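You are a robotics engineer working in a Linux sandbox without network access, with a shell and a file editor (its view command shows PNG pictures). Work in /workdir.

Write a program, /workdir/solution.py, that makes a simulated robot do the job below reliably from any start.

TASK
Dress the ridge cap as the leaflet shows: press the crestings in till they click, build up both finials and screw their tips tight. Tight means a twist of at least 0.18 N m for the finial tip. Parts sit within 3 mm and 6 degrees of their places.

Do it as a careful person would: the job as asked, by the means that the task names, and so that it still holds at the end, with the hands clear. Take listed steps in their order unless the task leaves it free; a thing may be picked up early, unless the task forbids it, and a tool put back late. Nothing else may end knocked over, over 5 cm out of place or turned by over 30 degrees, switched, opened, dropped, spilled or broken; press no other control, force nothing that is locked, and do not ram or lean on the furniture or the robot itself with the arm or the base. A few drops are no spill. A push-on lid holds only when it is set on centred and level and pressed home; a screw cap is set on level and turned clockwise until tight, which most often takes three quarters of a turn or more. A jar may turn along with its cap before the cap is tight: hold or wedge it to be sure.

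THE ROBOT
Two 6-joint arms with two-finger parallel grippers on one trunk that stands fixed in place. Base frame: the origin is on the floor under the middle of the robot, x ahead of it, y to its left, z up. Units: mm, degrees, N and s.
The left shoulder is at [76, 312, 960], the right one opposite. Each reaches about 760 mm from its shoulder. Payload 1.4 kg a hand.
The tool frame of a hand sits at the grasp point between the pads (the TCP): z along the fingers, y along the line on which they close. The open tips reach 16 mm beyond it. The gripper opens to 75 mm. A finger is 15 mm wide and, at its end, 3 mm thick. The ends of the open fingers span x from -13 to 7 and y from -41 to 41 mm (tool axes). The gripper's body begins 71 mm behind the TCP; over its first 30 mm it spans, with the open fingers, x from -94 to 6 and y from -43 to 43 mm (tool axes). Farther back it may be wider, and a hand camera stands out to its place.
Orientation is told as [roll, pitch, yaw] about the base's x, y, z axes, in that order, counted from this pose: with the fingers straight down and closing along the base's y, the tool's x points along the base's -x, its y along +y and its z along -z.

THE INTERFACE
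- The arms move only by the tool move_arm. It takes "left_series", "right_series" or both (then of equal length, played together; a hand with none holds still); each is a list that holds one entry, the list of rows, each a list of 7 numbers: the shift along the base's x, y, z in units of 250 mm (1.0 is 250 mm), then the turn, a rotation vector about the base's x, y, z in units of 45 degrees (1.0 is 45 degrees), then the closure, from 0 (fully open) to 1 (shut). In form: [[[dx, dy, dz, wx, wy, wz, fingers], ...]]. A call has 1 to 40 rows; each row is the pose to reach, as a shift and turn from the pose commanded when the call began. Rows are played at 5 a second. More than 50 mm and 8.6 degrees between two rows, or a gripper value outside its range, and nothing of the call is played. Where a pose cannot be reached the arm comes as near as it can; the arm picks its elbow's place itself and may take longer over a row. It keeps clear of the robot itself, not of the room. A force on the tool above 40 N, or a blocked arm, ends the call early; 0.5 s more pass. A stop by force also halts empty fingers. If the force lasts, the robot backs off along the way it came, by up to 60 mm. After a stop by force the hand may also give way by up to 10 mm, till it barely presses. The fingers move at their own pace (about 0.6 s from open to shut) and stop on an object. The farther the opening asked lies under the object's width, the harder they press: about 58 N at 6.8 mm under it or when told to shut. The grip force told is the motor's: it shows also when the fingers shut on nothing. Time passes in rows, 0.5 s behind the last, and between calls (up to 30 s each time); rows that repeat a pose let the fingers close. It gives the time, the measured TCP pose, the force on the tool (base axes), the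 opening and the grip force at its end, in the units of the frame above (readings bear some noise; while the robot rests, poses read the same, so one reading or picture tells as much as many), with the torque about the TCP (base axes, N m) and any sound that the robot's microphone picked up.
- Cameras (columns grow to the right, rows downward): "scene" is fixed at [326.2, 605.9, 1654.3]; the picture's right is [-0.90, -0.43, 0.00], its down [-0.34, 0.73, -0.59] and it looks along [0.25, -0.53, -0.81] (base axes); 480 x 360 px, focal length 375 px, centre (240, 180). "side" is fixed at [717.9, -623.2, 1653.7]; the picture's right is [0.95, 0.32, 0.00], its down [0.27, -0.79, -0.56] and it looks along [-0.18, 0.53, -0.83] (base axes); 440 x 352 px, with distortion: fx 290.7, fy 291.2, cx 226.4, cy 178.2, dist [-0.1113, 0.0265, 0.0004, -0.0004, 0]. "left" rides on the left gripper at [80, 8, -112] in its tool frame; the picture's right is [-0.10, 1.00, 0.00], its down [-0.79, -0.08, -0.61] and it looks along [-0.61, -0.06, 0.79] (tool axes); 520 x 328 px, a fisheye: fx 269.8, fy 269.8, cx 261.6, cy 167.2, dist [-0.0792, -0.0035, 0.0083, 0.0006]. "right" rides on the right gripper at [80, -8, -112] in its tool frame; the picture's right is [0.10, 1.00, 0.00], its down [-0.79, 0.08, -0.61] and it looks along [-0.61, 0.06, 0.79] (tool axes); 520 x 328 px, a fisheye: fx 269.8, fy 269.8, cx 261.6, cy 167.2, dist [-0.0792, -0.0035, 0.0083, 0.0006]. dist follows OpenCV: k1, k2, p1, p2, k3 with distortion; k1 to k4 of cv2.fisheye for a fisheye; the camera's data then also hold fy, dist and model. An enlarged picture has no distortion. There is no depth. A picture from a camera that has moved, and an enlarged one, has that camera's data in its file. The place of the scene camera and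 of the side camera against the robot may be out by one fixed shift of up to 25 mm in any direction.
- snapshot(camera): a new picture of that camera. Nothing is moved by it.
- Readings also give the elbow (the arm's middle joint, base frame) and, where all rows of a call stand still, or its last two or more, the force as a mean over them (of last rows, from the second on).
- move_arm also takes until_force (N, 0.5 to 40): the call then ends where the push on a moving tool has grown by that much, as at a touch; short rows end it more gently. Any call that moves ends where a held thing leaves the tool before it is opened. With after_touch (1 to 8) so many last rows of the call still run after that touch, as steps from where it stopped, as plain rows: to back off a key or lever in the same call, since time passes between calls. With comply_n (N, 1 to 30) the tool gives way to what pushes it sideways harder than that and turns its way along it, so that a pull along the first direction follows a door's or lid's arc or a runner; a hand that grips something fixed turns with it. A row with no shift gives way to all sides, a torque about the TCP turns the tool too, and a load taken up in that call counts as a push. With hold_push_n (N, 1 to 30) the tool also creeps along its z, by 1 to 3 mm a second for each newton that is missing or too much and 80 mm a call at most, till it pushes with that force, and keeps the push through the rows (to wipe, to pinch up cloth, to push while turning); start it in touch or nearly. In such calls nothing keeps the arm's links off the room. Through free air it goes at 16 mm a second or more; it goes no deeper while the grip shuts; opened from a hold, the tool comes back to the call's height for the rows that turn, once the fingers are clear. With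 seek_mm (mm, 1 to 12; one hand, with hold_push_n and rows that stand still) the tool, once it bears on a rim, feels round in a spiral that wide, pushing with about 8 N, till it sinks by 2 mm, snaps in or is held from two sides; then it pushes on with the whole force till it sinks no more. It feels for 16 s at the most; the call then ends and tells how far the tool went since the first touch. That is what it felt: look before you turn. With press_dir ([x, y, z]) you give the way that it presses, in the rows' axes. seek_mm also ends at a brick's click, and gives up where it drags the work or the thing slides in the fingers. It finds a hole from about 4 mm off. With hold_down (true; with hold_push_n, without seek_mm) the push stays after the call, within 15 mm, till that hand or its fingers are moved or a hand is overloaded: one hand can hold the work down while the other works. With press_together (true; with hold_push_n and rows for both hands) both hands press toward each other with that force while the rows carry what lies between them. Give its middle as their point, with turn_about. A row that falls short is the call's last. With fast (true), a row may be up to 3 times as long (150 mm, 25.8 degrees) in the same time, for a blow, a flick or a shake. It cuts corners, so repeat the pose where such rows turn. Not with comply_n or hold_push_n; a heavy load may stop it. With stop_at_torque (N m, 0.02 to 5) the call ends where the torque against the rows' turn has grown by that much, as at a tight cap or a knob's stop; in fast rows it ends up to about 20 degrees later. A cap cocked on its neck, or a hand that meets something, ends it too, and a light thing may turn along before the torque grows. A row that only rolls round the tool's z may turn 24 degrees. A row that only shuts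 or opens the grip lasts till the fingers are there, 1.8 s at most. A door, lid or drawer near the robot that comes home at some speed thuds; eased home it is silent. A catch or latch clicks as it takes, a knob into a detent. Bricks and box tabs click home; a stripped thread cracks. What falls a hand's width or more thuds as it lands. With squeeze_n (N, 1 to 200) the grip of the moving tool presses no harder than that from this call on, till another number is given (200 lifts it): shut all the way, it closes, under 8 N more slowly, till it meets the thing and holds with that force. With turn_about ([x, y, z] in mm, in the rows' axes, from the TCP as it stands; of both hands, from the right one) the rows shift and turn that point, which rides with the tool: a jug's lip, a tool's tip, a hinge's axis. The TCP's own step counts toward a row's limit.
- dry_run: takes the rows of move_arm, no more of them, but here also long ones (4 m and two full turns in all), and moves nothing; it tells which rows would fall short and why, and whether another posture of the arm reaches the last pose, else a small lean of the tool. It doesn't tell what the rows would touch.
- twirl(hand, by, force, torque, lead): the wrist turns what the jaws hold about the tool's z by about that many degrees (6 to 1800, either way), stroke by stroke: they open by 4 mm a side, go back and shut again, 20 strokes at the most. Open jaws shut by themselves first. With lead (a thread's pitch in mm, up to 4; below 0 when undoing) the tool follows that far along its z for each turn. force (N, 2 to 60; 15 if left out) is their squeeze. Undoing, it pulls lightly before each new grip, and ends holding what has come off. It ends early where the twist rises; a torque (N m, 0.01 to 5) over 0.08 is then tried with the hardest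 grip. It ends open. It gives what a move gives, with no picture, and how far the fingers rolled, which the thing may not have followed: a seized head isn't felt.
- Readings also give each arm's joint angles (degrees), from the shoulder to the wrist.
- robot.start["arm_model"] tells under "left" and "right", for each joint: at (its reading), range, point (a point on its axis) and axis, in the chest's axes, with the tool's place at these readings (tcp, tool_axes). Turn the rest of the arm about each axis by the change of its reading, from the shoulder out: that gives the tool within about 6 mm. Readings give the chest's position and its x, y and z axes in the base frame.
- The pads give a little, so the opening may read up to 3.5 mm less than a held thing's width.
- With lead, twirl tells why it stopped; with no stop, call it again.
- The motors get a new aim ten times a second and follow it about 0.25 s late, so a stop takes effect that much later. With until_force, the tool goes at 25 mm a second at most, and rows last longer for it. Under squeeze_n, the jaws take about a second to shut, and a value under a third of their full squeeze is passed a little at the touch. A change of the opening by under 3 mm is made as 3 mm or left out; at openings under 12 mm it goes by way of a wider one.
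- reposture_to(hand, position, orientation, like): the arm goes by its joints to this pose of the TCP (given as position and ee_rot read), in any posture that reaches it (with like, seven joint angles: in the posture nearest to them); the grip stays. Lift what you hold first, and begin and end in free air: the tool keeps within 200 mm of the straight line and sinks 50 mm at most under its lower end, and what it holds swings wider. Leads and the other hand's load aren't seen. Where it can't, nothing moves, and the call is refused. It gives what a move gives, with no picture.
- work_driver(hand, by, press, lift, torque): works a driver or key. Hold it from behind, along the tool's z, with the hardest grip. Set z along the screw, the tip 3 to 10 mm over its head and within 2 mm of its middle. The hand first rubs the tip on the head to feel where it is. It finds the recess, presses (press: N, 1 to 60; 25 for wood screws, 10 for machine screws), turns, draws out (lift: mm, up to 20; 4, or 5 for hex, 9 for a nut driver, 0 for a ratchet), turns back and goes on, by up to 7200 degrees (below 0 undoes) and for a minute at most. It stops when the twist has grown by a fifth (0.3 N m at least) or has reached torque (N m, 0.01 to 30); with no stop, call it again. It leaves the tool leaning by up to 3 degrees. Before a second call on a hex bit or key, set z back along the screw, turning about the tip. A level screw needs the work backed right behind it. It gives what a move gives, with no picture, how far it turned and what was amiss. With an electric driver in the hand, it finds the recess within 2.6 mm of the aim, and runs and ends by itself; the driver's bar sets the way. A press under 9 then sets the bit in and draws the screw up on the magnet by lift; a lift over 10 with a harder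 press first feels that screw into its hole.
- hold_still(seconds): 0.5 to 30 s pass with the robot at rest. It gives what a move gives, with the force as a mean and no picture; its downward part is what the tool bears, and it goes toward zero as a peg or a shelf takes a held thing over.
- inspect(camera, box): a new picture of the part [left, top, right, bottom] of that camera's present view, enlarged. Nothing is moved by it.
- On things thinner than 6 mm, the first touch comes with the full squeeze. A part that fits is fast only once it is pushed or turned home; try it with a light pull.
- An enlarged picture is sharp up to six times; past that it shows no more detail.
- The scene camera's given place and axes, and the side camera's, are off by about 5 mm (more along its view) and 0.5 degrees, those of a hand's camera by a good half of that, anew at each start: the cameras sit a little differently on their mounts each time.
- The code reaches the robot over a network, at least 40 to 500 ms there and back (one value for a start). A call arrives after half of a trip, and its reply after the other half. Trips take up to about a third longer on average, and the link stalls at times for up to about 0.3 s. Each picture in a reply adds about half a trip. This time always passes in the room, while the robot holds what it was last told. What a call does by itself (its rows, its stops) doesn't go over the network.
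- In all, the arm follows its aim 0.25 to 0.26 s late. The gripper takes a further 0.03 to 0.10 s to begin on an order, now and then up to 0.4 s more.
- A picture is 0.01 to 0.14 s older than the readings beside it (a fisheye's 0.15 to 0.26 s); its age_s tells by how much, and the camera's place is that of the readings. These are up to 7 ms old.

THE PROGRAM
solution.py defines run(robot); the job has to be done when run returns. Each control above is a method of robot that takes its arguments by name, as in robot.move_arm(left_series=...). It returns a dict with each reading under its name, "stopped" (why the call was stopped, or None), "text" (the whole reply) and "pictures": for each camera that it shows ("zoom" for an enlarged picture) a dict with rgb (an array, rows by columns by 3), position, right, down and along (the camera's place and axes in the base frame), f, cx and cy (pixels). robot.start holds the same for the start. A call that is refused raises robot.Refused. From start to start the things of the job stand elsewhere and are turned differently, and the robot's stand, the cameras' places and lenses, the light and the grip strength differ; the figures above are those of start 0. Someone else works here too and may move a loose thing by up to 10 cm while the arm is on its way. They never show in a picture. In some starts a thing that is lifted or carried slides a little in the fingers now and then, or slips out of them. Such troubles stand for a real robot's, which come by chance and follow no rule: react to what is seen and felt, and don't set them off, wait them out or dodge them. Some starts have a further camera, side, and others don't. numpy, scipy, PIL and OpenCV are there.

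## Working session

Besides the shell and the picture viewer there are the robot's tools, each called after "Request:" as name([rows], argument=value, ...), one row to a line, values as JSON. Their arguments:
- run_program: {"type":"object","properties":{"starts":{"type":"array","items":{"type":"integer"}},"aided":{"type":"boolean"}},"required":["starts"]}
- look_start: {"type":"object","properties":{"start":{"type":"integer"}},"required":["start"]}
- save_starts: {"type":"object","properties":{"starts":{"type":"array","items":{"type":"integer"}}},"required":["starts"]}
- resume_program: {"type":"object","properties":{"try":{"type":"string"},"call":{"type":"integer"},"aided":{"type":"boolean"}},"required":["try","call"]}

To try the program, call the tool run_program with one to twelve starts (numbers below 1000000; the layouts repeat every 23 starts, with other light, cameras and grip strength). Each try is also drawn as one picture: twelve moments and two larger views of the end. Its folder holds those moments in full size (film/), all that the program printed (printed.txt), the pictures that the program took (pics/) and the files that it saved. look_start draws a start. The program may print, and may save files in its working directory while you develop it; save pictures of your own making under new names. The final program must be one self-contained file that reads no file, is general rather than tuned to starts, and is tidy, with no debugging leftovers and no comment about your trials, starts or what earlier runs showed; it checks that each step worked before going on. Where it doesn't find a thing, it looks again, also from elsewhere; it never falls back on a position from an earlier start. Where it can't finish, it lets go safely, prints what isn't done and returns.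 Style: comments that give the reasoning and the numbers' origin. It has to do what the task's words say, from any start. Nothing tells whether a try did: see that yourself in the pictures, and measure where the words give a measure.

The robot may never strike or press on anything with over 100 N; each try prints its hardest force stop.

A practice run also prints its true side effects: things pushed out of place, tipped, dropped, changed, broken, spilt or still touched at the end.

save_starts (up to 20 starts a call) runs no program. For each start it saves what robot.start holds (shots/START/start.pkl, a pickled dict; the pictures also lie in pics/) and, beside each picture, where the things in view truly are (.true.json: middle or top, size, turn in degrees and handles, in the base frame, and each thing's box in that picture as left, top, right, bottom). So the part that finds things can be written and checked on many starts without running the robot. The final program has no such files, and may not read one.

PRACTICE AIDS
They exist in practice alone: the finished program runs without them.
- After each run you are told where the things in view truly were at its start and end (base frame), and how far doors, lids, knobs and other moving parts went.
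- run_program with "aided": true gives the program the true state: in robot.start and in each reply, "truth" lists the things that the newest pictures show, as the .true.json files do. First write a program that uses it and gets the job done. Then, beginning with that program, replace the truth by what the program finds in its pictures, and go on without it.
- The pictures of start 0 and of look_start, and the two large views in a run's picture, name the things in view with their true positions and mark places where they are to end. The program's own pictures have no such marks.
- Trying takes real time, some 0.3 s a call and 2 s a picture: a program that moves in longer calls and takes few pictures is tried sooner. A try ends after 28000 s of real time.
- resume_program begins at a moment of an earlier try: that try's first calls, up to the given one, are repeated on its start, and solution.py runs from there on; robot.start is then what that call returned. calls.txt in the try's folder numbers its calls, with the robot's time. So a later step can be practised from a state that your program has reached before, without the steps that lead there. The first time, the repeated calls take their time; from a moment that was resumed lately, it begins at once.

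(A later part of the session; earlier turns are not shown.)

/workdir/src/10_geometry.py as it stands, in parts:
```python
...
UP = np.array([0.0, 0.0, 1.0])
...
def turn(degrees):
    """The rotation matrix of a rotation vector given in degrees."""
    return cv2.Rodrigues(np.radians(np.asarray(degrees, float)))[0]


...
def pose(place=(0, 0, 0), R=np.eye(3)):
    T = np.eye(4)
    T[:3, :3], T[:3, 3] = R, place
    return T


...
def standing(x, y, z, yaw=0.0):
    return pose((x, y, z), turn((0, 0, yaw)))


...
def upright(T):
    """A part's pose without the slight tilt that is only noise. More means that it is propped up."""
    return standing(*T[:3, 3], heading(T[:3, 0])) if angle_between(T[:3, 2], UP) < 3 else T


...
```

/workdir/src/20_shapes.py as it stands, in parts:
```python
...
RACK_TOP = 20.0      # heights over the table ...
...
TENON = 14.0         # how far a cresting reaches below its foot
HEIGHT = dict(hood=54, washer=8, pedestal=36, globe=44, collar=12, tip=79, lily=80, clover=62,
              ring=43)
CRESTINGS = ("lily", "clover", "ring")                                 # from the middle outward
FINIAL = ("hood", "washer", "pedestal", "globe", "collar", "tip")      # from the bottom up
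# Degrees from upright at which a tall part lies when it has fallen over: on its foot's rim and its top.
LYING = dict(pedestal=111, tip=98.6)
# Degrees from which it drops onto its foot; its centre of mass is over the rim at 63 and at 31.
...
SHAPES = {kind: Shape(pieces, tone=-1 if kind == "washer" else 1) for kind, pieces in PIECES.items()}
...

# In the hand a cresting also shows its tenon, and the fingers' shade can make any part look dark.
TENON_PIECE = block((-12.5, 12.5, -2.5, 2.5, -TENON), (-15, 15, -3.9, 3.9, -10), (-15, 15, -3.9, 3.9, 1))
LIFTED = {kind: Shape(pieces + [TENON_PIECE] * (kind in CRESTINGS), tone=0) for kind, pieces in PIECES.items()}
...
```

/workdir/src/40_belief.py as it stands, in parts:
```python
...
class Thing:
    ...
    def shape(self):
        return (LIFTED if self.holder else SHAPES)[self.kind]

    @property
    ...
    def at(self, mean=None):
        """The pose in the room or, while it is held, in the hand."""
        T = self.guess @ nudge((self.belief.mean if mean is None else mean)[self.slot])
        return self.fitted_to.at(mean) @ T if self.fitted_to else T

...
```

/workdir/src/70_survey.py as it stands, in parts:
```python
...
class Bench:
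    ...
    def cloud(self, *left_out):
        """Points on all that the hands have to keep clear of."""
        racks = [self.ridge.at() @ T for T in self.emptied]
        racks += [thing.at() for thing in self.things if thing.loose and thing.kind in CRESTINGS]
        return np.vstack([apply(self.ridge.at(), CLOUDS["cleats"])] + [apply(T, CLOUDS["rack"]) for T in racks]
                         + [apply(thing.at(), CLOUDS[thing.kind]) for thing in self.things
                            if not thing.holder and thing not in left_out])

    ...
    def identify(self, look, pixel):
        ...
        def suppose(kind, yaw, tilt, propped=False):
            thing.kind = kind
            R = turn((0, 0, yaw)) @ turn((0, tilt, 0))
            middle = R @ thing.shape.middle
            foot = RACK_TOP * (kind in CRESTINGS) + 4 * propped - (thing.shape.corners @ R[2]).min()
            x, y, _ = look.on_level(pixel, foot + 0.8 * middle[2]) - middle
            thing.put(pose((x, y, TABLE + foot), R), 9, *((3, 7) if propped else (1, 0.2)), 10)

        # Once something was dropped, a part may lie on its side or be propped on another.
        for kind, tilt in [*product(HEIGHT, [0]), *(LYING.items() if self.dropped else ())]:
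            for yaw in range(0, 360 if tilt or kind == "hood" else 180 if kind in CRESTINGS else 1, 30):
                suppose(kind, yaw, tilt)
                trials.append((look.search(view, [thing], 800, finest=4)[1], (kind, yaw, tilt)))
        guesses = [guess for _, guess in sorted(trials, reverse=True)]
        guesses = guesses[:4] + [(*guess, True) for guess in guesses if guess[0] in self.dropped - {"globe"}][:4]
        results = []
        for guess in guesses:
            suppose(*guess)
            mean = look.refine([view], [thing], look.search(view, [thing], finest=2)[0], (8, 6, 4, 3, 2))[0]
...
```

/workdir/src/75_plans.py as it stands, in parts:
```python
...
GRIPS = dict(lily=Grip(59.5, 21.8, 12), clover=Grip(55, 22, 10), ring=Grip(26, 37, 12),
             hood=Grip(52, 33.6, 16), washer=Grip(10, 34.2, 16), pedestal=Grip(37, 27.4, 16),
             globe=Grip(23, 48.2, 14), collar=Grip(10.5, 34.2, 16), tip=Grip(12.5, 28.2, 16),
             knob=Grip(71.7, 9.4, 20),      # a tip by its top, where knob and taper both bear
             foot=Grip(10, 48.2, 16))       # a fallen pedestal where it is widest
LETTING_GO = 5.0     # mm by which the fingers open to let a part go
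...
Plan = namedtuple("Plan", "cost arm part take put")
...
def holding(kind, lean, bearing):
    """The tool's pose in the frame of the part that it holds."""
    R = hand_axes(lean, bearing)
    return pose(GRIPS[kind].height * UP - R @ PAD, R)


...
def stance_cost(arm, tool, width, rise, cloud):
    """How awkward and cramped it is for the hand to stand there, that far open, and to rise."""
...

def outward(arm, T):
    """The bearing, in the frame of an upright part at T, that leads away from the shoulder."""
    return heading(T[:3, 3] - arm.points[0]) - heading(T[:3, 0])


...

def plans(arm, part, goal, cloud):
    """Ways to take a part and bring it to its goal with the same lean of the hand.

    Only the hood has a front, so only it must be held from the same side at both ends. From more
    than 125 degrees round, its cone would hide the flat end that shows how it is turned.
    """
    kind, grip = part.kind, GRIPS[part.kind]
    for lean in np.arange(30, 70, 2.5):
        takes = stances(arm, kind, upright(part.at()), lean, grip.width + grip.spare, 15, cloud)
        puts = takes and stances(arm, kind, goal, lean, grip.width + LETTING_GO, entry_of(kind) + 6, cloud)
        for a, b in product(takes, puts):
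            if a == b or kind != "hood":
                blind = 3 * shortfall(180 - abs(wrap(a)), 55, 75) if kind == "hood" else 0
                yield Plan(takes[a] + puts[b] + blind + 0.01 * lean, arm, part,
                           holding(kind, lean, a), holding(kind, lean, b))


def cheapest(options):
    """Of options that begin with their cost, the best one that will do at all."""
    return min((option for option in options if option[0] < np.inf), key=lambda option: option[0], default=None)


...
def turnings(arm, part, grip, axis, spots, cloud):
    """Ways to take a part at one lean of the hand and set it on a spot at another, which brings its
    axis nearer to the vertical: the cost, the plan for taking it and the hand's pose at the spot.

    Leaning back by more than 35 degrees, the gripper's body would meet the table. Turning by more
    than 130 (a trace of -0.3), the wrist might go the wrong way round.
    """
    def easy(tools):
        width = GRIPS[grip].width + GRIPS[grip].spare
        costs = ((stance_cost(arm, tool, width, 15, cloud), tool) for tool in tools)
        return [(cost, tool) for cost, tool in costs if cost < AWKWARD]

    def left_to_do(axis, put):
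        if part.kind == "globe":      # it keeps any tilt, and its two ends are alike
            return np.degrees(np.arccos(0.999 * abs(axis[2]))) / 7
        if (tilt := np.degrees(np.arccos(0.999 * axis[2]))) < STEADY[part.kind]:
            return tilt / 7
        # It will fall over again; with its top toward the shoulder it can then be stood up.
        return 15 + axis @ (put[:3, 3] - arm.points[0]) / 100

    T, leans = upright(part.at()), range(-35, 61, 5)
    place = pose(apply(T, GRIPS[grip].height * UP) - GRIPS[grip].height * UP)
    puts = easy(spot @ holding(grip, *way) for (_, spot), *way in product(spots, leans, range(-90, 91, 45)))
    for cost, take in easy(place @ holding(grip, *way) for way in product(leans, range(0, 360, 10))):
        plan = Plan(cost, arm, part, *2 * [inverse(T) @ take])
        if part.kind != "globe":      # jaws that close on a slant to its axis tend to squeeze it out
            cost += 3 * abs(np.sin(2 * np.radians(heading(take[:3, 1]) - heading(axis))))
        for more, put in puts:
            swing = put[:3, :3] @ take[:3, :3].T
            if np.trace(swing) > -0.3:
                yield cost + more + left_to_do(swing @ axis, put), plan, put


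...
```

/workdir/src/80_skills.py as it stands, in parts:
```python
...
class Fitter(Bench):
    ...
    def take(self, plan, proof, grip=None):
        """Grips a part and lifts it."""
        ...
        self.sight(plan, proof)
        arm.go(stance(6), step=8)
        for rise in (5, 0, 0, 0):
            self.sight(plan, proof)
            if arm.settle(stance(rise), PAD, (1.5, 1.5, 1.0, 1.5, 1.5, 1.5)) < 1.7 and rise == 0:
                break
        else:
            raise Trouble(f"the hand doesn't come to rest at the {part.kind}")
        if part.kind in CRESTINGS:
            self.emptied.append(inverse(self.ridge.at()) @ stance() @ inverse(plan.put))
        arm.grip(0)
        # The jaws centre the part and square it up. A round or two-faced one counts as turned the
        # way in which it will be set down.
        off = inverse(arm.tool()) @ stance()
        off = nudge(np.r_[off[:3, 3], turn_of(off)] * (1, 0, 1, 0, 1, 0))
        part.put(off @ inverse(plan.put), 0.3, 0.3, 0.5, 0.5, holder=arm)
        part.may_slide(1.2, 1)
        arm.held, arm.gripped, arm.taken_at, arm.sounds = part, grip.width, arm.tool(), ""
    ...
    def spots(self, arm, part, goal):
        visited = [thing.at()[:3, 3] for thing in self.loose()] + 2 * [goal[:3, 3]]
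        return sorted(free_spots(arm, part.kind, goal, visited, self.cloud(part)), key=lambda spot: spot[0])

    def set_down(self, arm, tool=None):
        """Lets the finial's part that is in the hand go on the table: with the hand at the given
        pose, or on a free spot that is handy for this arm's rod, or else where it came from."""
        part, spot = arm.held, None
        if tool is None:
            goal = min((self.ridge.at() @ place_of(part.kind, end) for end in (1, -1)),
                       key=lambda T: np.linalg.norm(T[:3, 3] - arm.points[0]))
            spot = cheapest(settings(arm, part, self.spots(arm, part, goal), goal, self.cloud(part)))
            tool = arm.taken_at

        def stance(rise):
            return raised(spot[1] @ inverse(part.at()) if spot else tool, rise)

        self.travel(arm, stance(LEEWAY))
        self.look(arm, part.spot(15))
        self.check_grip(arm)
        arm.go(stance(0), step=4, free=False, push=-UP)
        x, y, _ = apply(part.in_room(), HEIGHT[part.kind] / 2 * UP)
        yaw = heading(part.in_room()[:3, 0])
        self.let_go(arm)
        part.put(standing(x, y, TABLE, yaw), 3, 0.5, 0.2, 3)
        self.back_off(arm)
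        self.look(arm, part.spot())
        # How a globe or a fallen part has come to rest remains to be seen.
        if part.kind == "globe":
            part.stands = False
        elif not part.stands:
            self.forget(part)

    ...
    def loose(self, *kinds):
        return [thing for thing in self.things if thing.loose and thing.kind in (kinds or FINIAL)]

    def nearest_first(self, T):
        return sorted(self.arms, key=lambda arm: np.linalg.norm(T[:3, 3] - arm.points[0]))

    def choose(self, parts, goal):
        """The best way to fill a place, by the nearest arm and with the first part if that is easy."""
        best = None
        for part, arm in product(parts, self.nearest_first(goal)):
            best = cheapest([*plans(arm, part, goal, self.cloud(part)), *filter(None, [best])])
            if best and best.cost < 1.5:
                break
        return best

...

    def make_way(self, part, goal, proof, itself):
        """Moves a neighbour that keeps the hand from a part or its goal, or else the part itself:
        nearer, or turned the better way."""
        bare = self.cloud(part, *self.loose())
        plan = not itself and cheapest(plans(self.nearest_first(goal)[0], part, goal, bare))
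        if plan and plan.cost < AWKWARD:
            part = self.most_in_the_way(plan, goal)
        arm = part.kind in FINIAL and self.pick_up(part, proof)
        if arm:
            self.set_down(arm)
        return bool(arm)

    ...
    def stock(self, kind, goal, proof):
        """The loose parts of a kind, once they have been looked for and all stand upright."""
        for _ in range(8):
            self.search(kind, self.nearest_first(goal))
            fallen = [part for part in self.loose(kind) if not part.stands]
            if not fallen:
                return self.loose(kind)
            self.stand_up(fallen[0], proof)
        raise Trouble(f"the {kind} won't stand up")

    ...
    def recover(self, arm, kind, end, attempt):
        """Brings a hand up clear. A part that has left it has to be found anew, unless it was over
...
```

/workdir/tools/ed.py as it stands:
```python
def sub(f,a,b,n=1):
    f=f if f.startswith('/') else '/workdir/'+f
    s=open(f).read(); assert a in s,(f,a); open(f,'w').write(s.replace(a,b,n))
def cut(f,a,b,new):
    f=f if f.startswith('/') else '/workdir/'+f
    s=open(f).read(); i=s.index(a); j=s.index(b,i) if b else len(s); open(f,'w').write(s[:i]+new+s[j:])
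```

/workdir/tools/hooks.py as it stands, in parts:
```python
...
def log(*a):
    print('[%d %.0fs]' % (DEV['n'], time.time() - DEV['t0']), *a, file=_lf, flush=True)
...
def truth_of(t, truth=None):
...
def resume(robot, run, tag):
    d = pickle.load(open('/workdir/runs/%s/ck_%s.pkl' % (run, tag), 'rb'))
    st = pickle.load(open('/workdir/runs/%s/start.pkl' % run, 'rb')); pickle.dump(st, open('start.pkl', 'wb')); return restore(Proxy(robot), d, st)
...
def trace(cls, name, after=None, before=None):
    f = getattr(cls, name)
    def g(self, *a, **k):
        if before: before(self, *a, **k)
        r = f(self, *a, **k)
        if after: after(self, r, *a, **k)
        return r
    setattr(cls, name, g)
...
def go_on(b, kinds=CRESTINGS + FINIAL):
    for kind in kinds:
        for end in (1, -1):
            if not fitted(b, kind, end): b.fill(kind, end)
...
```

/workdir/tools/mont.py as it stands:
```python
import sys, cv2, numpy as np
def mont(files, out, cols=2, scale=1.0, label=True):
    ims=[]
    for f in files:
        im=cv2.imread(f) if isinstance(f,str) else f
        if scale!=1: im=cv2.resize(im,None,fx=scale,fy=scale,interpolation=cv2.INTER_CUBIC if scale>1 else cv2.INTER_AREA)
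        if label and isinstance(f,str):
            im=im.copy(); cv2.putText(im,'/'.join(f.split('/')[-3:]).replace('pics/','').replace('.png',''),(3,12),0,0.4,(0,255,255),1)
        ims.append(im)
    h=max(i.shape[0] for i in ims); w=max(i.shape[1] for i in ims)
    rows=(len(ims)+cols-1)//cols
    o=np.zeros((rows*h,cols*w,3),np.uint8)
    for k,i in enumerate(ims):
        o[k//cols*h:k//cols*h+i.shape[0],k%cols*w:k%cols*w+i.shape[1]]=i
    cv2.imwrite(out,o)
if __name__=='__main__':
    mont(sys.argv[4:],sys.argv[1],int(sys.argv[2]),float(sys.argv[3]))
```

```bash
cd /workdir && cat src/50_arm.py; cat tools/x1.py; ls runs 2>/dev/null | tail -3; ls -d */ | tail
```

```text
# ---------------------------------------------------------------- an arm

JOINTS = [0, 1, 3, 4, 5, 6]      # the third of the seven readings belongs to no joint
OPEN = 75.0

# Measured on the arms: how many degrees the aim must lead a joint before friction lets it move,
# and how many N m each further degree puts on it.
FRICTION_LEAD = np.array([0.42, 1.6, 0.95, 1.1, 0.8, 0.8])
STIFFNESS = np.array([1.35, 1.35, 1.35, 0.18, 0.18, 0.18])
# How far a joint's reading may be off, in degrees: the hand is said to lie 2 to 6 degrees off.
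OFFSET = np.array([1, 1, 1, 2.5, 2.5, 2.5])
# What is left of a joint's error, in degrees, once its offset, sag and play are accounted for.
WANDER = np.array([0.12, 0.12, 0.15, 0.2, 0.2, 0.2])
# How far a joint may come to rest off its goal, and how far it turns to take up its play.
JITTER = np.array([0.1, 0.25, 0.3, 0.35, 0.16, 0.14])
BACKLASH = 0.3
SWAY = np.full(3, 0.5)           # the same for the trunk, in mm


class Arm:
    """Moves one arm by its joints, against their friction, and knows where the hand truly is.

    Joint angles are always those that the motors read. Poses are true ones in the room.
    """

    def __init__(self, robot, name, belief):
        self.robot, self.name, self.belief = robot, name, belief
        self.side = 1 if name == "left" else -1
        start = robot.start
        model = start["arm_model"][name]
        chest = pose(start["chest position"], np.transpose(start["chest axes"]))
        self.zero = np.array(model["at"])[JOINTS]
        self.limits = np.array(model["range"])[JOINTS].T
        self.points = apply(chest, model["point"])[JOINTS]
        self.axes = unit(np.array(model["axis"])[JOINTS] @ chest[:3, :3].T)
        tool_axes = Rotation.from_matrix(np.transpose(model["tool_axes"])).as_matrix()
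        self.zero_pose = chest @ pose(model["tcp"], tool_axes)

        self.offset = belief.add(OFFSET)
        # Degrees per N m of weight, and degrees by which a link trails its motor.
        self.sag = belief.add([0.01, 0.1, 0.1, 0.3, 0.3, 0.01], [0, 0, 0, 0.4, 0.3, 0])
        self.play = belief.add([0.04, 0.03, 0.03, 0.06, 0.08, 0.08], [-0.1, 0, 0, -0.08, -0.15, -0.13])
        self.wander = belief.add(WANDER)
        self.base = belief.add([2, 2, 6])                               # mm
        self.sway = belief.add(SWAY)
        self.mount = belief.add([3, 3, 3, 0.3, 0.3, 0.3])               # the camera on the hand

        self.q, self.way, self.sounds = self.zero, np.zeros(6), ""
        self.note(start)
        self.told_mount = inverse(self.told_pose(start)) @ View(start["pictures"][name]).told_pose
        self.aim, self.aim_known, self.other = self.q, False, None
        self.lead, self.droop = FRICTION_LEAD, np.zeros(6)
        self.closure, self.unseen = 0.0, np.zeros(6)
        self.held, self.gripped, self.taken_at = None, OPEN, None

    # ------------------------------------------------------------ kinematics

    def chain(self, q):
        """The tool's pose, and each joint's point and axis, of a faultless arm."""
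        R, t = np.eye(3), np.zeros(3)
        points, axes = np.empty((6, 3)), np.empty((6, 3))
        for j in range(6):
            points[j], axes[j] = R @ self.points[j] + t, R @ self.axes[j]
            R = R @ turn(self.axes[j] * (q[j] - self.zero[j]))
            t = points[j] - R @ self.points[j]
        return pose(t, R) @ self.zero_pose, points, axes

    def rates(self, q):
        """The tool's pose, and its shift (mm) and turn (degrees) per degree of each joint."""
        T, points, axes = self.chain(q)
        return T, np.vstack([np.radians(np.cross(axes, T[:3, 3] - points)).T, axes.T])

    def solve(self, goal, q):
        """The faultless arm's angles for a pose, from q on, and by how many mm they miss it."""
        weight = np.array([1, 1, 1, 3, 3, 3])      # a degree counts as 3 mm
        for _ in range(40):
            T, J = self.rates(q)
            miss = weight * np.r_[goal[:3, 3] - T[:3, 3], turn_of(goal @ inverse(T))]
            if np.linalg.norm(miss) < 0.02:
                break
            J = J * weight[:, None]
            step = np.linalg.solve(J.T @ J + 0.003 * np.eye(6), J.T @ miss)
            q, before = np.clip(q + step * min(1, 20 / np.abs(step).max()), *self.limits), q
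            if np.abs(q - before).max() < 0.001:
                break
        return q, np.linalg.norm(miss)

    def weight_torques(self, q):
        """Roughly what the arm's own weight puts on each joint, in N m."""
        T, points, axes = self.chain(q)
        places, newtons = np.vstack([points[2:], apply(T, (-40, 0, -90))]), [12, 9, 4, 4, 7]
        return np.array([sum(w * np.cross(p - points[j], -UP) @ axes[j] for w, p in
                             list(zip(newtons, places))[max(j - 1, 0):]) for j in range(6)]) / 1000

    def errors(self, torques, mean):
        return (mean[self.offset] + mean[self.sag] * torques + mean[self.play] * self.way
                + mean[self.wander])

    def true_chain(self, q, mean, torques=None):
        torques = self.weight_torques(q) if torques is None else torques
        T, points, axes = self.chain(q + self.errors(torques, mean))
        shift = mean[self.base] + mean[self.sway]
        return pose(shift) @ T, points + shift, axes

    def tool(self, q=None):
        """Where the hand truly is, or would be at these readings."""
        return self.true_chain(self.q if q is None else q, self.belief.mean)[0]

    def joints_for(self, goal, near=None):
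        """The readings at which the hand truly has that pose, and how far they miss it."""
        mean = self.belief.mean
        true, miss = self.solve(pose(-mean[self.base] - mean[self.sway]) @ goal,
                                self.q if near is None else near)
        return true - self.errors(self.weight_torques(true - mean[self.offset]), mean), miss

    def beyond_reach(self, T):
        """A quick test that spares solving for most of the poses that are too far away."""
        wrist = self.points[5] + self.axes[5] * (self.axes[5] @ (self.points[4] - self.points[5]))
        links = np.linalg.norm(np.diff([*self.points[1:4], wrist], axis=0), axis=1).sum()
        return np.linalg.norm(apply(T @ inverse(self.zero_pose), wrist) - self.points[1]) > links + 20

    def room_in_joints(self, q):
        """Degrees to the nearest joint limit."""
        return min((q - self.limits[0]).min(), (self.limits[1] - q).min())

    # ------------------------------------------------------------ readings

    def told_pose(self, reply):
        R = Rotation.from_euler("xyz", reply[self.name + "_ee_rot"], degrees=True).as_matrix()
        return pose(reply[self.name + "_position"], R @ hand_axes(0, 0))

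    def note(self, reply):
        self.reply = reply
        self.width = reply[self.name + "_grip_width"]
        self.twist = reply[self.name + "_ft_torque"][2]
        self.sounds += reply.get("heard", "")
        self.note_pose(self.told_pose(reply), np.array(reply[self.name + "_joint angles"])[JOINTS])

    def holding(self):
        """Whether the shut fingers still have their part between them, and not just its rod."""
        return self.width > self.gripped / 3

    def note_pose(self, told, near):
        # The pose is told in finer steps than the angles are, so they are taken from it.
        self.q = self.solve(told, near)[0]

    # ------------------------------------------------------------ moving

    def send(self, aims, closures, **options):
        """Plays joint aims, with rows put in where a step is longer than a row may be."""
        if not self.aim_known:
            self.sync()
        aims = np.clip(aims, self.limits[0] + 0.5, self.limits[1] - 0.5)
        poses, grips = [self.chain(self.aim)[0]], [self.closure]
        stride = 3 if options.get("fast") else 1
        for aim, closure in zip(aims, closures):
            A, B = poses[-1], self.chain(aim)[0]
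            n = 1 + int(max(np.linalg.norm(B[:3, 3] - A[:3, 3]) / 48,
                            np.linalg.norm(turn_of(B @ inverse(A))) / 8.3) / stride)
            poses += [between(A, B, k / n) for k in range(1, n + 1)]
            grips += [closure] * n
        before = self.q
        for first in range(0, len(poses) - 1, 40):
            A = poses[first]
            rows = [[*(B[:3, 3] - A[:3, 3]) / 250, *turn_of(B @ inverse(A)) / 45, grip]
                    for B, grip in list(zip(poses, grips))[first + 1:first + 41]]
            reply = self.robot.move_arm(**{self.name + "_series": [np.array(rows).tolist()]}, **options)
            self.note(reply)
            done = not reply["stopped"] and not any("out of reach" in key for key in reply)
            if not done:
                break
        self.aim, self.closure = aims[-1], closures[-1]
        self.unseen += np.abs(self.q - before)
        if not done:
            # The robot then aims both arms at poses that it measured at some untold moment.
            self.aim, self.aim_known, self.other.aim_known = self.q, False, False
        return done

    def sync(self):
        """Makes the robot's aim known: rows only ever tell it how to change."""
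        self.aim = self.q
        try:
            self.note(self.robot.reposture_to(
                hand=self.name, position=list(self.reply[self.name + "_position"]),
                orientation=list(self.reply[self.name + "_ee_rot"]),
                like=list(self.reply[self.name + "_joint angles"])))
            self.aim_known = True
        except self.robot.Refused:
            pass      # as at the very edge of its reach; the next move tries again

    def follow(self, path, width=None, free=True, push=None, **options):
        """Takes the joints through a list of angles, each aim led on by what friction holds back.

        A joint that is to stand still gets no lead, so its friction holds it. With push the aims
        are set off by what the joints need to put that force on the tool. In free air the leads
        are learnt from where the joints come to rest.
        """
        before = at = self.q
        aims, way = [], np.zeros(6)
        for q in path:
            moves = np.abs(q - at) > 0.04
            way, at = np.where(moves, np.sign(q - at), way), np.where(moves, q, at)
            aims.append(q + self.droop + way * self.lead)
            if push is not None:
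                aims[-1] = aims[-1] + self.yield_under(push, q)
        closure = self.closure if width is None else 1 - np.clip(width / OPEN, 0, 1)
        done = self.send(aims + aims[-1:], [closure] * (len(aims) + 1), **options)
        for step in np.diff([before, *(path if len(path) > 1 else [self.q])], axis=0):
            self.way = np.clip(self.way + 2 * step / BACKLASH, -1, 1)
        if done and free:
            short = np.clip(way * (path[-1] - self.q), -1, 1)
            # A joint that didn't move at all may need much more than it fell short by.
            short += 0.2 * FRICTION_LEAD * (way != 0) * (np.abs(self.q - before) < 0.06)
            self.droop = np.clip(self.droop + 0.2 * way * short, -FRICTION_LEAD, FRICTION_LEAD)
            self.lead = np.clip(self.lead + 0.3 * short, 0.6 * FRICTION_LEAD, 1.6 * FRICTION_LEAD)
        return done

    def rest(self):
        """Takes the lead off the aims, so that the joints stop creeping, and waits a little:
        a picture shows the room as it was a quarter of a second before."""
        if not self.aim_known or np.abs(self.aim - self.q - self.droop).max() > 0.3:
            self.send([self.q + self.droop] * 2, [self.closure] * 2)

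    def off_by(self, goal, point, tolerance):
        """How a point of the hand misses its place at the goal, in shares of the tolerances
        (three shifts, three turns), and how each joint changes that."""
        T = self.tool()
        J = self.rates(self.q)[1]
        J[:3] += np.radians(np.cross(J[3:].T, T[:3, :3] @ point)).T
        miss = np.r_[apply(goal, point) - apply(T, point), turn_of(goal @ inverse(T))]
        return miss / tolerance, J / np.reshape(tolerance, (6, 1))

    def settle(self, goal, point, tolerance, tries=10):
        """Nudges the joints till the readings put a point of the hand at its place.

        Every joint that is moved comes to rest a little off, so only those are moved that gain
        more than that. Returns the largest miss, as a share of its tolerance.
        """
        least = np.inf
        for _ in range(tries):
            miss, J = self.off_by(goal, point, tolerance)
            # A miss that grows that much means that the hand bears on something.
            if not 1 < np.abs(miss).max() < least + 8:
                break
            least = min(least, np.abs(miss).max())
            choices = []
            for joints in (list(c) for n in range(1, 7) for c in combinations(range(6), n)):
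                step, A = np.zeros(6), J[:, joints]
                step[joints] = np.linalg.solve(A.T @ A + 0.05 * np.eye(len(joints)), A.T @ miss)
                risk = 0.2 * np.square(A * JITTER[joints]).sum() + 0.05 * step @ step
                choices.append((np.square(miss - J @ step).sum() + risk, step))
            self.follow([self.q + min(choices, key=lambda choice: choice[0])[1]])
        return np.abs(self.off_by(goal, point, tolerance)[0]).max()

    def yield_under(self, force, q):
        """By how many degrees the joints' aims must lie ahead for the tool to put out that force."""
        return np.degrees(self.rates(q)[1][:3].T @ force) / 1000 / STIFFNESS

    def line(self, goals, step=25.0):
        """Joint angles along straight lines through the poses, at about step mm a row."""
        path, A = [self.q], self.tool()
        for B in goals:
            length = max(np.linalg.norm(B[:3, 3] - A[:3, 3]), 5 * np.linalg.norm(turn_of(B @ inverse(A))))
            n = 1 + int(length / step)
            for k in range(1, n + 1):
                path.append(self.joints_for(between(A, B, k / n), path[-1])[0])
            A = B
        return path[1:]

    def go(self, *goals, step=25.0, **options):
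        return self.follow(self.line(goals, step), **options)

    def grip(self, width, **options):
        """Sets the fingers and waits for them, with the arm's aim as it is."""
        self.send([self.aim] * 2, [1 - np.clip(width / OPEN, 0, 1)] * 2, **options)

063_start167
063_start168
063_start171
__pycache__/
pics/
runs/
shots/
src/
start0/
tools/
v/
```

```bash
cd /workdir && ls runs/060_start165 | grep -v '^o0' | head -30; ls runs/060_start165/film; W=170 ./E 060_start165 "TROUBLE|Error|thud|left the tool|CHECKPOINT trouble" 12; cat tools/x1.py; sed -n 120,200p tools/hooks.py; grep -n "def hand_axes" -A8 src/10_geometry.py; grep -n "def upright" -A8 src/10_geometry.py;  grep -n "def heading" -A4 src/10_geometry.py
```

```text
calls.txt
ck_clover-1.pkl
ck_clover1.pkl
ck_lily-1.pkl
ck_lily1.pkl
ck_ring1.pkl
ck_survey.pkl
ck_trouble332.pkl
ck_trouble422.pkl
ck_trouble504.pkl
ck_trouble591.pkl
ck_trouble680.pkl
film
film.png
log.txt
looks.pkl
moves.pkl
pics
printed.txt
solution.py
start.pkl
00_0s.png
01_34s.png
02_80s.png
03_120s.png
04_167s.png
05_260s.png
06_365s.png
07_562s.png
08_657s.png
09_769s.png
10_948s.png
11_1071s.png
== runs/060_start165
[332 515s] EXTRA {'stopped in row 6 (right hand)': 'the held thing left the tool'}
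[332 515s] TROUBLE Trying again: the ring isn't in the hand.
[332 515s] CHECKPOINT trouble332 332
[422 664s] TROUBLE Trying again: no ring is to be seen.
[422 664s] CHECKPOINT trouble422 422
[504 812s] TROUBLE Trying again: no ring is to be seen.
[504 812s] CHECKPOINT trouble504 504
[591 972s] TROUBLE Trying again: no ring is to be seen.
[591 972s] CHECKPOINT trouble591 591
[680 1125s] TROUBLE Trying again: no ring is to be seen.
[680 1125s] CHECKPOINT trouble680 680

def _fitted(b, r, kind, end, *a, **k):
    t = [t for t in b.things if t.kind == kind and t.fitted_to and np.sign(t.guess[0, 3]) == end][0]
    log('FITTED', kind, end, b.belief.mean[t.slot], 'proof %.2f' % DEV['proof'].get(t, -1), tru(t)); save(b, '%s%d' % (kind, end))
trace(Fitter, 'fit', _fitted)
trace(Fitter, 'recover', None, lambda b, arm, *a: arm.name == 'left' and save(b, 'trouble%d' % DEV['n']))
trace(Bench, 'reorient', lambda b, r, *a: log('REORIENTED', b.ridge.at()[:3, 3]), lambda b, *a: log('REORIENT', b.ridge.at()[:3, 3]))
trace(Fitter, 'confirm', None, None)
trace(Bench, 'survey', lambda b, r: (log('SURVEYED missing', b.missing()), save(b, 'survey')))
trace(Bench, 'identify', lambda b, r, look, px: log('  ident', r and (r.kind, r.at()[:3, 3].round(), '%.2f' % look.quality[r]), look.on_level(px, 25).round()))
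trace(Arm, 'sync', lambda a, r: log('  sync', a.name, a.aim_known))
_pr = print
def print(*a, **k):
    _pr(*a, **k)
    if 'file' not in k: log('TROUBLE' if 'again' in str(a[0]) else 'PRINT', *a)

_snd = Arm.send
def _sn(self, aims, closures, **o):
    q0, a0 = self.q.copy(), self.aim.copy(); r = _snd(self, aims, closures, **o)
    import sys; f = sys._getframe(1); L = f.f_locals
    DEV['moves'].append(dict(n=DEV['n'], arm=self.name, by=f.f_code.co_name, q0=q0, a0=a0, aims=np.array(aims), q=self.q.copy(), done=r, held=self.held and self.held.kind, free=L.get('free'), path=np.array(L['path']) if 'path' in L else None,
        tq=self.weight_torques(self.q), unit=self.yield_under(UP, self.q), F=self.reply[self.name + '_contact_force'], M=self.reply[self.name + '_ft_torque'], t=self.reply['t'], w=self.width, tool=self.tool()))
    return r
Arm.send = _sn
def dump(b=None):
    pickle.dump(DEV['looks'], open('looks.pkl', 'wb')); pickle.dump(DEV['moves'], open('moves.pkl', 'wb'))
# ---- truth watch: a thing is new if nothing of its name has been seen within 4 mm of there
SEEN = {}
def watch(truth):
    held = [a.held.kind for a in DEV['b'].arms if a.held] if DEV.get('b') else []
    for d in truth:
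        c = np.array(d['centre']); L = SEEN.setdefault(d['name'], [])
        if not L or min(np.linalg.norm(c - e) for e in L) > 4:
            if DEV['n'] > 80 and not any(h in d['name'].replace('cresting', '') for h in held): log('MOVED', d['name'], c, 'yaw', d['yaw'], 'tilt', d.get('tilt'))
            L.append(c)
_pg = Proxy.__getattr__
def _g(s, name):
    f = _pg(s, name)
    def g(**k):
        r = f(**k)
        if r.get('truth'): watch(r['truth'])
        return r
    return g
Proxy.__getattr__ = _g
_bi = Bench.__init__
def _b(self, robot): _bi(self, robot); DEV['b'] = self; watch(robot.start.get('truth') or [])
Bench.__init__ = _b
_lk = Bench.look
def _l(self, arm, *spots):
    H = arm.held and arm.held.at(); r = _lk(self, arm, *spots); DEV['proof'] = r.proof
    import sys; f = sys._getframe(1)
    if f.f_code.co_name == 'sight': log('  sight', f.f_locals['part'].kind, '%.2f' % r.proof[f.f_locals['part']])
    if arm.held:
        E = inverse(H) @ arm.held.at()
        if np.linalg.norm(E[:3, 3]) > 1.5 or np.linalg.norm(turn_of(E)) > 2.5 or r.proof[arm.held] < .4: log('INHAND', arm.held.kind, E[:3, 3], turn_of(E), 'q %.2f' % r.proof[arm.held], 'w', arm.width, tru(arm.held))
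    if f.f_code.co_name == 'measure': log('  tip h %.1f' % self.off_place(f.f_locals['tip'], f.f_locals['place'])[2], 'ridge', self.ridge.at()[:3, 3], tru(f.f_locals['tip']))
    return r
Bench.look = _l
trace(Fitter, 'tighten', lambda b, r, arm, arc: log('TIGHTEN', r, arm.twist, len(arc)))
trace(Fitter, 'screw', lambda b, r, arm, tip, place: log('SCREWED h %.1f' % (inverse(b.ridge.at() @ place) @ tip.at())[2, 3], tru(tip)))
def fitted(b, kind, end): return any(t.kind == kind and t.fitted_to and np.sign(t.guess[0, 3]) == end for t in b.things)
def go_on(b, kinds=CRESTINGS + FINIAL):
    for kind in kinds:
        for end in (1, -1):
            if not fitted(b, kind, end): b.fill(kind, end)
def few_strokes(n):
    global STROKES; STROKES = n; f = Fitter.screw
    def g(*a):
        try: f(*a)
        except Trouble as e:
            if 'tight' not in str(e): raise
    Fitter.screw = g
_run = run
def run(robot):
    try: pickle.dump(dict(robot.start), open('start.pkl', 'wb')); _run(Proxy(robot))
    except Exception: log(traceback.format_exc())
    finally: dump()
trace(Fitter, 'rake', lambda b, r, t, p, *a: log('RAKED', p.part.at()[:3, 3], heading(p.part.at()[:3, 0]), tru(p.part)), lambda b, t, p, *a: (log('RAKE', p.cost, p.part.at()[:3, 3], heading(p.part.at()[:3, 0])), save(b, 'rake%d' % DEV['n'])))
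78:def hand_axes(lean, bearing):
79-    """Tool axes with the fingers leaning out from straight down toward a bearing."""
80-    return turn((0, 0, bearing)) @ turn((0, -lean, 0)) @ np.diag([-1.0, 1.0, -1.0])
81-
82-
83-# A piece is a closed mesh: (corners, triangles).
84-
85-def loft(rings):
86-    """Joins rings of equally many corners, counter-clockwise and from the bottom up."""
73:def upright(T):
74-    """A part's pose without the slight tilt that is only noise. More means that it is propped up."""
75-    return standing(*T[:3, 3], heading(T[:3, 0])) if angle_between(T[:3, 2], UP) < 3 else T
76-
77-
78-def hand_axes(lean, bearing):
79-    """Tool axes with the fingers leaning out from straight down toward a bearing."""
80-    return turn((0, 0, bearing)) @ turn((0, -lean, 0)) @ np.diag([-1.0, 1.0, -1.0])
81-
65:def heading(v):
66-    return np.degrees(np.arctan2(v[1], v[0]))
67-
68-
69-def angle_between(a, b):
```

```bash
cd /workdir && ls runs/060_start165/pics | awk -F_ '$1>325 && $1<380' | grep -v json | tr '\n' ' '; grep -n "ident" runs/060_start165/log.txt | awk -F'[][ ]' '$2>332 && $2<425' | cut -c1-120 | head -20; sed -n 85,174p src/10_geometry.py
```

```text
326_zoom.png 329_left.png 330_zoom.png 336_left.png 337_zoom.png 341_left.png 342_zoom.png 351_left.png 352_zoom.png 359_right.png 360_zoom.png 363_right.png 364_zoom.png 367_right.png 368_zoom.png 260:[340 523s]   ident None [ 513. -145.  765.]
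261:[341 525s]   ident None [409. 118. 765.]
263:[346 532s]   ident None [ 431. -171.  765.]
264:[347 535s]   ident None [ 397. -309.  765.]
265:[348 539s]   ident None [ 397. -406.  765.]
266:[349 541s]   ident None [ 513. -227.  765.]
267:[350 543s]   ident None [405. 188. 765.]
269:[355 551s]   ident None [ 425. -182.  765.]
270:[356 554s]   ident None [ 397. -341.  765.]
271:[357 557s]   ident None [ 398. -267.  765.]
272:[358 560s]   ident None [ 396. -401.  765.]
274:[363 566s]   ident None [ 853. -326.  765.]
275:[364 569s]   ident None [ 866. -371.  765.]
276:[365 571s]   ident None [ 516. -191.  765.]
279:[373 581s]   ident None [ 438. -150.  765.]
282:[378 586s]   ident ('collar', array([ 425., -177.,  740.]), '0.52') [ 432. -151.  765.]
284:[379 589s]   ident ('collar', array([ 426., -177.,  740.]), '0.57') [ 432. -150.  765.]
286:[380 592s]   ident ('collar', array([ 427., -177.,  740.]), '0.54') [ 433. -150.  765.]
288:[381 595s]   ident ('collar', array([ 427., -177.,  740.]), '0.56') [ 433. -150.  765.]
290:[382 598s]   ident ('collar', array([ 427., -177.,  740.]), '0.60') [ 433. -150.  765.]
def loft(rings):
    """Joins rings of equally many corners, counter-clockwise and from the bottom up."""
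    rings = np.array(rings, float)
    m, n = rings.shape[:2]
    this = np.arange(m * n).reshape(m, n)
    next_ = np.roll(this, -1, 1)
    triangles = [np.stack([this[:-1], next_[:-1], next_[1:]], -1).reshape(-1, 3),
                 np.stack([this[:-1], next_[1:], this[1:]], -1).reshape(-1, 3),
                 np.c_[np.full(n, m * n), next_[0], this[0]],
                 np.c_[np.full(n, m * n + 1), this[-1], next_[-1]]]
    corners = np.vstack([rings.reshape(-1, 3), rings[0].mean(0), rings[-1].mean(0)])
    return corners, np.vstack(triangles)


def lathe(profile, sides=32):
    """A turned piece from its (radius, height) profile."""
    a = np.arange(sides) * 2 * np.pi / sides
    return loft([np.c_[r * np.cos(a), r * np.sin(a), np.full(sides, z)] for r, z in profile])


def plate(outline, thickness):
    """A flat piece in the x-z plane from its counter-clockwise outline."""
    return loft([[(x, y, z) for x, z in outline] for y in (thickness / 2, -thickness / 2)])


def block(*levels):
    """A piece from rectangles (x from, x to, y from, y to, z), from the bottom up."""
    return loft([[(x0, y0, z), (x1, y0, z), (x1, y1, z), (x0, y1, z)]
                 for x0, x1, y0, y1, z in levels])


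def band(left, right, thickness):
    """A flat strip in the x-z plane between its left and its right border."""
    half = thickness / 2
    return loft([[(a, -half, b), (c, -half, d), (c, half, d), (a, half, b)]
                 for (a, b), (c, d) in zip(left, right)])


def hoop(x, z, inner, outer, thickness, sides=24):
    """A flat ring in the x-z plane."""
    half = thickness / 2
    corners, triangles = lathe([(inner, -half), (outer, -half), (outer, half), (inner, half),
                                (inner, -half)], sides)
    corners = corners[:4 * sides]
    return (np.c_[corners[:, 0] + x, -corners[:, 2], corners[:, 1] + z],
            triangles[:-2 * sides] % (4 * sides))


def moved(piece, T):
    return apply(T, piece[0]), piece[1]


class Shape:
    """Pieces joined into one mesh that knows its edges.

    tone, for all pieces or for each, is 1 for one that is mostly brighter than what lies behind
    it, -1 for a dark one and 0 for a grey one.
    """

    def __init__(self, pieces, tone=1):
        first = np.cumsum([0] + [len(corners) for corners, _ in pieces])
        self.corners = np.vstack([corners for corners, _ in pieces])
        self.triangles = np.vstack([tri + k for (_, tri), k in zip(pieces, first)])
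        t = self.corners[self.triangles]
        self.normals = unit(np.cross(t[:, 1] - t[:, 0], t[:, 2] - t[:, 0]))
        sides = np.stack([self.triangles, np.roll(self.triangles, -1, 1)], -1).reshape(-1, 2)
        sides = np.sort(sides, 1)
        order = np.lexsort(sides.T)
        self.edges = sides[order[::2]]
        self.faces_at = (order // 3).reshape(-1, 2)
        self.tone = np.repeat(np.broadcast_to(tone, len(pieces)), np.diff(first))[self.edges[:, 0]]
        # Flatter folds than this give no step in the shading that could be measured.
        self.creased = self.normals[self.faces_at].prod(1).sum(1) < np.cos(np.radians(28))
        self.middle = (self.corners.min(0) + self.corners.max(0)) / 2
        self.radius = np.linalg.norm(self.corners - self.middle, axis=1).max()

    def cloud(self, spacing=4.0):
        """Points all over the surface, about that far apart."""
        points = []
        for a, b, c in self.corners[self.triangles]:
            n = 1 + int(max(np.linalg.norm([a - b, b - c, c - a], axis=1)) / spacing)
            i, j = np.tril_indices(n + 1)
            points.append(a + np.outer(i, b - a) / n + np.outer(j, c - b) / n)
        points = np.vstack(points)
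        return points[np.unique(points // spacing, axis=0, return_index=True)[1]]

    def facing(self, T):
        """Which triangles face a camera in whose frame the shape stands at T."""
        to_eye = inverse(T)[:3, 3] - self.corners[self.triangles[:, 0]]
        return (to_eye * self.normals).sum(1) > 0
```

```bash
cd /workdir && ls runs/060_start165/pics | grep png | sed -n 1,400p | awk -F_ '{print}' | tail -0; grep -n "" runs/060_start165/calls.txt | sed -n 376,386p | cut -c1-100; ls runs/060_start165/o03[7-8]*; python3 tools/mont.py v/m.png 2 0.6 runs/060_start165/o0377.jpg runs/060_start165/o0382.jpg
```

```text
376:376 487.7 s move_arm
377:377 487.9 s snapshot
378:378 488.6 s inspect
379:379 489.9 s inspect
380:380 491.4 s inspect
381:381 492.6 s inspect
382:382 494.0 s inspect
383:383 495.3 s inspect
384:384 496.6 s inspect
385:385 497.9 s inspect
386:386 499.1 s inspect
runs/060_start165/o0372.jpg
runs/060_start165/o0377.jpg
runs/060_start165/o0378.jpg
runs/060_start165/o0379.jpg
runs/060_start165/o0380.jpg
runs/060_start165/o0381.jpg
runs/060_start165/o0382.jpg
runs/060_start165/o0383.jpg
runs/060_start165/o0384.jpg
runs/060_start165/o0385.jpg
runs/060_start165/o0386.jpg
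runs/060_start165/o0387.jpg
runs/060_start165/o0388.jpg
```

View /workdir/v/m.png

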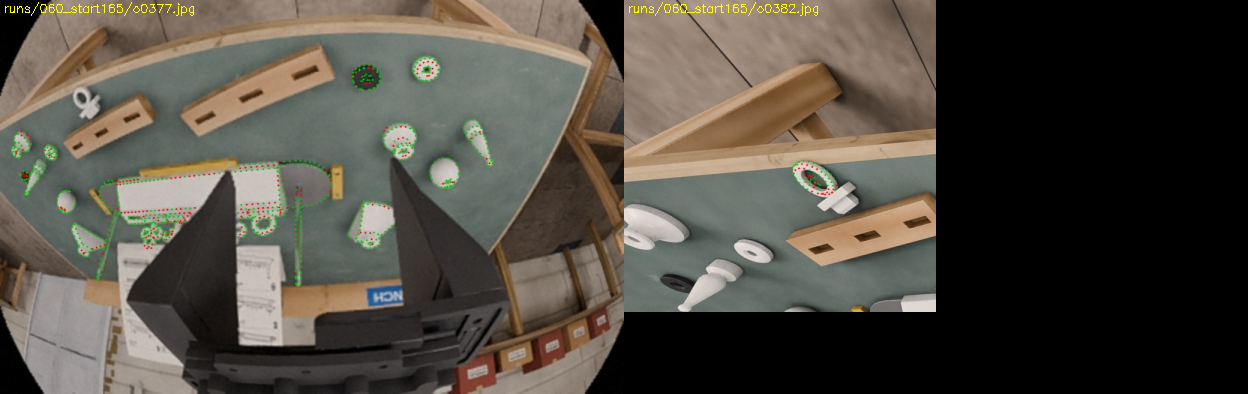

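```bash
cd /workdir && PYTHONPATH=tools python3 - <<'EOF'
from ed import *
f='src/20_shapes.py'
sub(f,'''# Degrees from upright at which a tall part lies when it has fallen over: on its foot's rim and its top.
LYING = dict(pedestal=111, tip=98.6)''','''# Degrees from upright at which a tall part lies when it has fallen over: on its foot's rim and its top.
LYING = dict(pedestal=111, tip=98.6, lily=93, clover=94, ring=94)''')
sub(f,"# In the hand a cresting also shows its tenon, and the fingers' shade can make any part look dark.",
      "# Out of its slot a cresting also shows its tenon, and the fingers' shade can make any part look dark.")
f='src/40_belief.py'
sub(f,'''        return (LIFTED if self.holder else SHAPES)[self.kind]
''','''        return (LIFTED if self.holder or self.flat else SHAPES)[self.kind]

    @property
    def flat(self):
        """Whether it is a cresting that lies on its face."""
        return self.kind in CRESTINGS and self.loose and self.guess[2, 2] < 0.7
''')
f='src/70_survey.py'
sub(f,'''        racks += [thing.at() for thing in self.things if thing.loose and thing.kind in CRESTINGS]''',
'''        racks += [thing.at() for thing in self.things if thing.loose and thing.kind in CRESTINGS and not thing.flat]''')
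sub(f,'''            thing.kind = kind
            R = turn((0, 0, yaw)) @ turn((0, tilt, 0))
            middle = R @ thing.shape.middle
            foot = RACK_TOP * (kind in CRESTINGS) + 4 * propped - (thing.shape.corners @ R[2]).min()
''','''            R = turn((0, 0, yaw)) @ turn((tilt, 0, 0))
            thing.kind, thing.guess = kind, pose(R=R)
            middle = R @ thing.shape.middle
            foot = RACK_TOP * (kind in CRESTINGS and not tilt) + 4 * propped - (thing.shape.corners @ R[2]).min()
''')
sub(f,'''        # Once something was dropped, a part may lie on its side or be propped on another.
        for kind, tilt in [*product(HEIGHT, [0]), *(LYING.items() if self.dropped else ())]:
''','''        # What was dropped may lie on its side or be propped on something, and may have felled others.
        fallen = [(kind, tilt) for kind, tilt in LYING.items()
                  if kind in self.dropped or self.dropped and kind in FINIAL]
        for kind, tilt in [*product(HEIGHT, [0]), *fallen]:
''')
f='src/75_plans.py'
sub(f,'''def plans(arm, part, goal, cloud):
''','''def flat_holds(kind, T):
    """The tool's poses in the frame of a cresting that lies on its face at T. The jaws close across
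    its width, with the fingertips' corners just over the table and within 35 degrees of upright."""
    hands = (pose(5.5 * T[2, :3] - 2 * UP) @ holding(kind, *way) for way in product(range(-180, 180, 5), (-90, 90)))
    return [hand for hand in hands if (T @ hand)[2, 2] < -0.8]


def raisings(arm, part, T, goal, cloud):
    """Ways to bring a cresting from lying at T to its goal: with the hand leaning toward its top."""
    grip = GRIPS[part.kind]
    for hand, yaw in product(flat_holds(part.kind, T), (0, 180)):
        put = standing(0, 0, 0, yaw) @ hand
        if hand[2, 2] < -0.3 and plain_turn(T @ hand, goal @ put):
            yield Plan(stance_cost(arm, T @ hand, grip.width + grip.spare, 15, cloud)
                       + stance_cost(arm, goal @ put, grip.width + LETTING_GO, TENON + 6, cloud), arm, part, hand, put)


def layings(arm, part, goal, spots, cloud):
    """Ways to lay a fallen cresting on a spot from which it can be raised to its goal: the cost,
    the plan for taking it and the hand's pose at the spot."""
    def cost(tool):
        return stance_cost(arm, tool, GRIPS[part.kind].width + GRIPS[part.kind].spare, 15, cloud)

    takes = [Plan(cost(part.at() @ hand), arm, part, hand, hand) for hand in flat_holds(part.kind, part.at())[::3]]
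    for (_, spot), yaw in product(spots, range(0, 181, 30)):
        # Its middle is about 5 mm over the table as it lies.
        T = spot @ pose(6 * UP, turn((0, 0, yaw)) @ turn((LYING[part.kind], 0, 0))) @ pose(-part.shape.middle)
        raising = cheapest(raisings(arm, part, T, goal, cloud))
        for plan in takes if raising else ():
            if plan.cost < np.inf and plain_turn(part.at(), T):
                yield plan.cost + cost(T @ plan.put) + raising.cost, plan, T @ plan.put


def plans(arm, part, goal, cloud):
''')
sub(f,'''def outward(arm, T):''','''def plain_turn(A, B):
    """Whether two poses are within 130 degrees. Beyond that the wrist might go the wrong way round."""
    return np.trace(A[:3, :3] @ B[:3, :3].T) > -0.3


def outward(arm, T):''')
sub(f,'''    Leaning back by more than 35 degrees, the gripper's body would meet the table. Turning by more
    than 130 (a trace of -0.3), the wrist might go the wrong way round.
''','''    Leaning back by more than 35 degrees, the gripper's body would meet the table.
''')
sub(f,'''            swing = put[:3, :3] @ take[:3, :3].T
            if np.trace(swing) > -0.3:
                yield cost + more + left_to_do(swing @ axis, put), plan, put
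''','''            if plain_turn(take, put):
                yield cost + more + left_to_do(put[:3, :3] @ take[:3, :3].T @ axis, put), plan, put
''')
f='src/80_skills.py'
sub(f,'''        if part.kind in CRESTINGS:
            self.emptied''','''        if part.kind in CRESTINGS and not part.flat:
            self.emptied''')
sub(f,'''        """Lets the finial's part that is in the hand go on the table: with the hand at the given
        pose, or on a free spot that is handy for this arm's rod, or else where it came from."""''',
'''        """Lets the part that is in the hand go on the table: with the hand at the given pose, or
        on a free spot that is handy for this arm's rod, or else where it came from."""''')
sub(f,'''            best = cheapest([*plans(arm, part, goal, self.cloud(part)), *filter(None, [best])])
''','''            cloud = self.cloud(part)
            ways = raisings(arm, part, part.at(), goal, cloud) if part.flat else plans(arm, part, goal, cloud)
            best = cheapest([*ways, *filter(None, [best])])
''')
sub(f,'''    def make_way(self, part, goal, proof, itself):
        """Moves a neighbour that keeps the hand from a part or its goal, or else the part itself:
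        nearer, or turned the better way."""
''','''    def lay_out(self, part, goal, proof):
        """Turns a fallen cresting round, or moves it into the open, if either arm can."""
        for arm in self.nearest_first(part.at()):
            if laying := cheapest(layings(arm, part, goal, self.spots(arm, part, goal)[:12], self.cloud(part))):
                self.take(laying[1], proof)
                self.set_down(arm, laying[2])
                return True
        return False

    def make_way(self, part, goal, proof, itself):
        """Moves a neighbour that keeps the hand from a part or its goal, or else the part itself:
        nearer, or turned the better way."""
        if part.flat:
            return self.lay_out(part, goal, proof)
''')
sub(f,'''        """The loose parts of a kind, once they have been looked for and all stand upright."""''',
'''        """The loose parts of a kind, once they have been looked for and all that can stand do."""''')
sub(f,'''            fallen = [part for part in self.loose(kind) if not part.stands]''','''            fallen = [part for part in self.loose(kind) if not part.stands and kind in FINIAL]''')
EOF
cat > tools/x15.py <<'EOF'
def tilt_true(g):
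    r = truth_of(g); return r and (r[1]['centre'], 'yaw', r[1]['yaw'], 'tilt', r[1].get('tilt'), 'err', r[0])
trace(Fitter, 'lay_out', lambda b, r, p, *a: log('LAID', r), lambda b, p, *a: log('LAYOUT', p.kind, p.at()[:3, 3], 'top', p.at()[:3, 2], tilt_true(p), '%.2f' % p.credit))
def _run(robot):
    b = resume(robot._r, '060_start165', 'trouble332')
    for arm in b.arms: b.recover(arm, 'ring', -1, 1)
    go_on(b, ('ring',))
EOF
./build.sh tools/x15.py; awk 'length>120{print FILENAME": "FNR}' src/*.py
```

```text
(no output)
```

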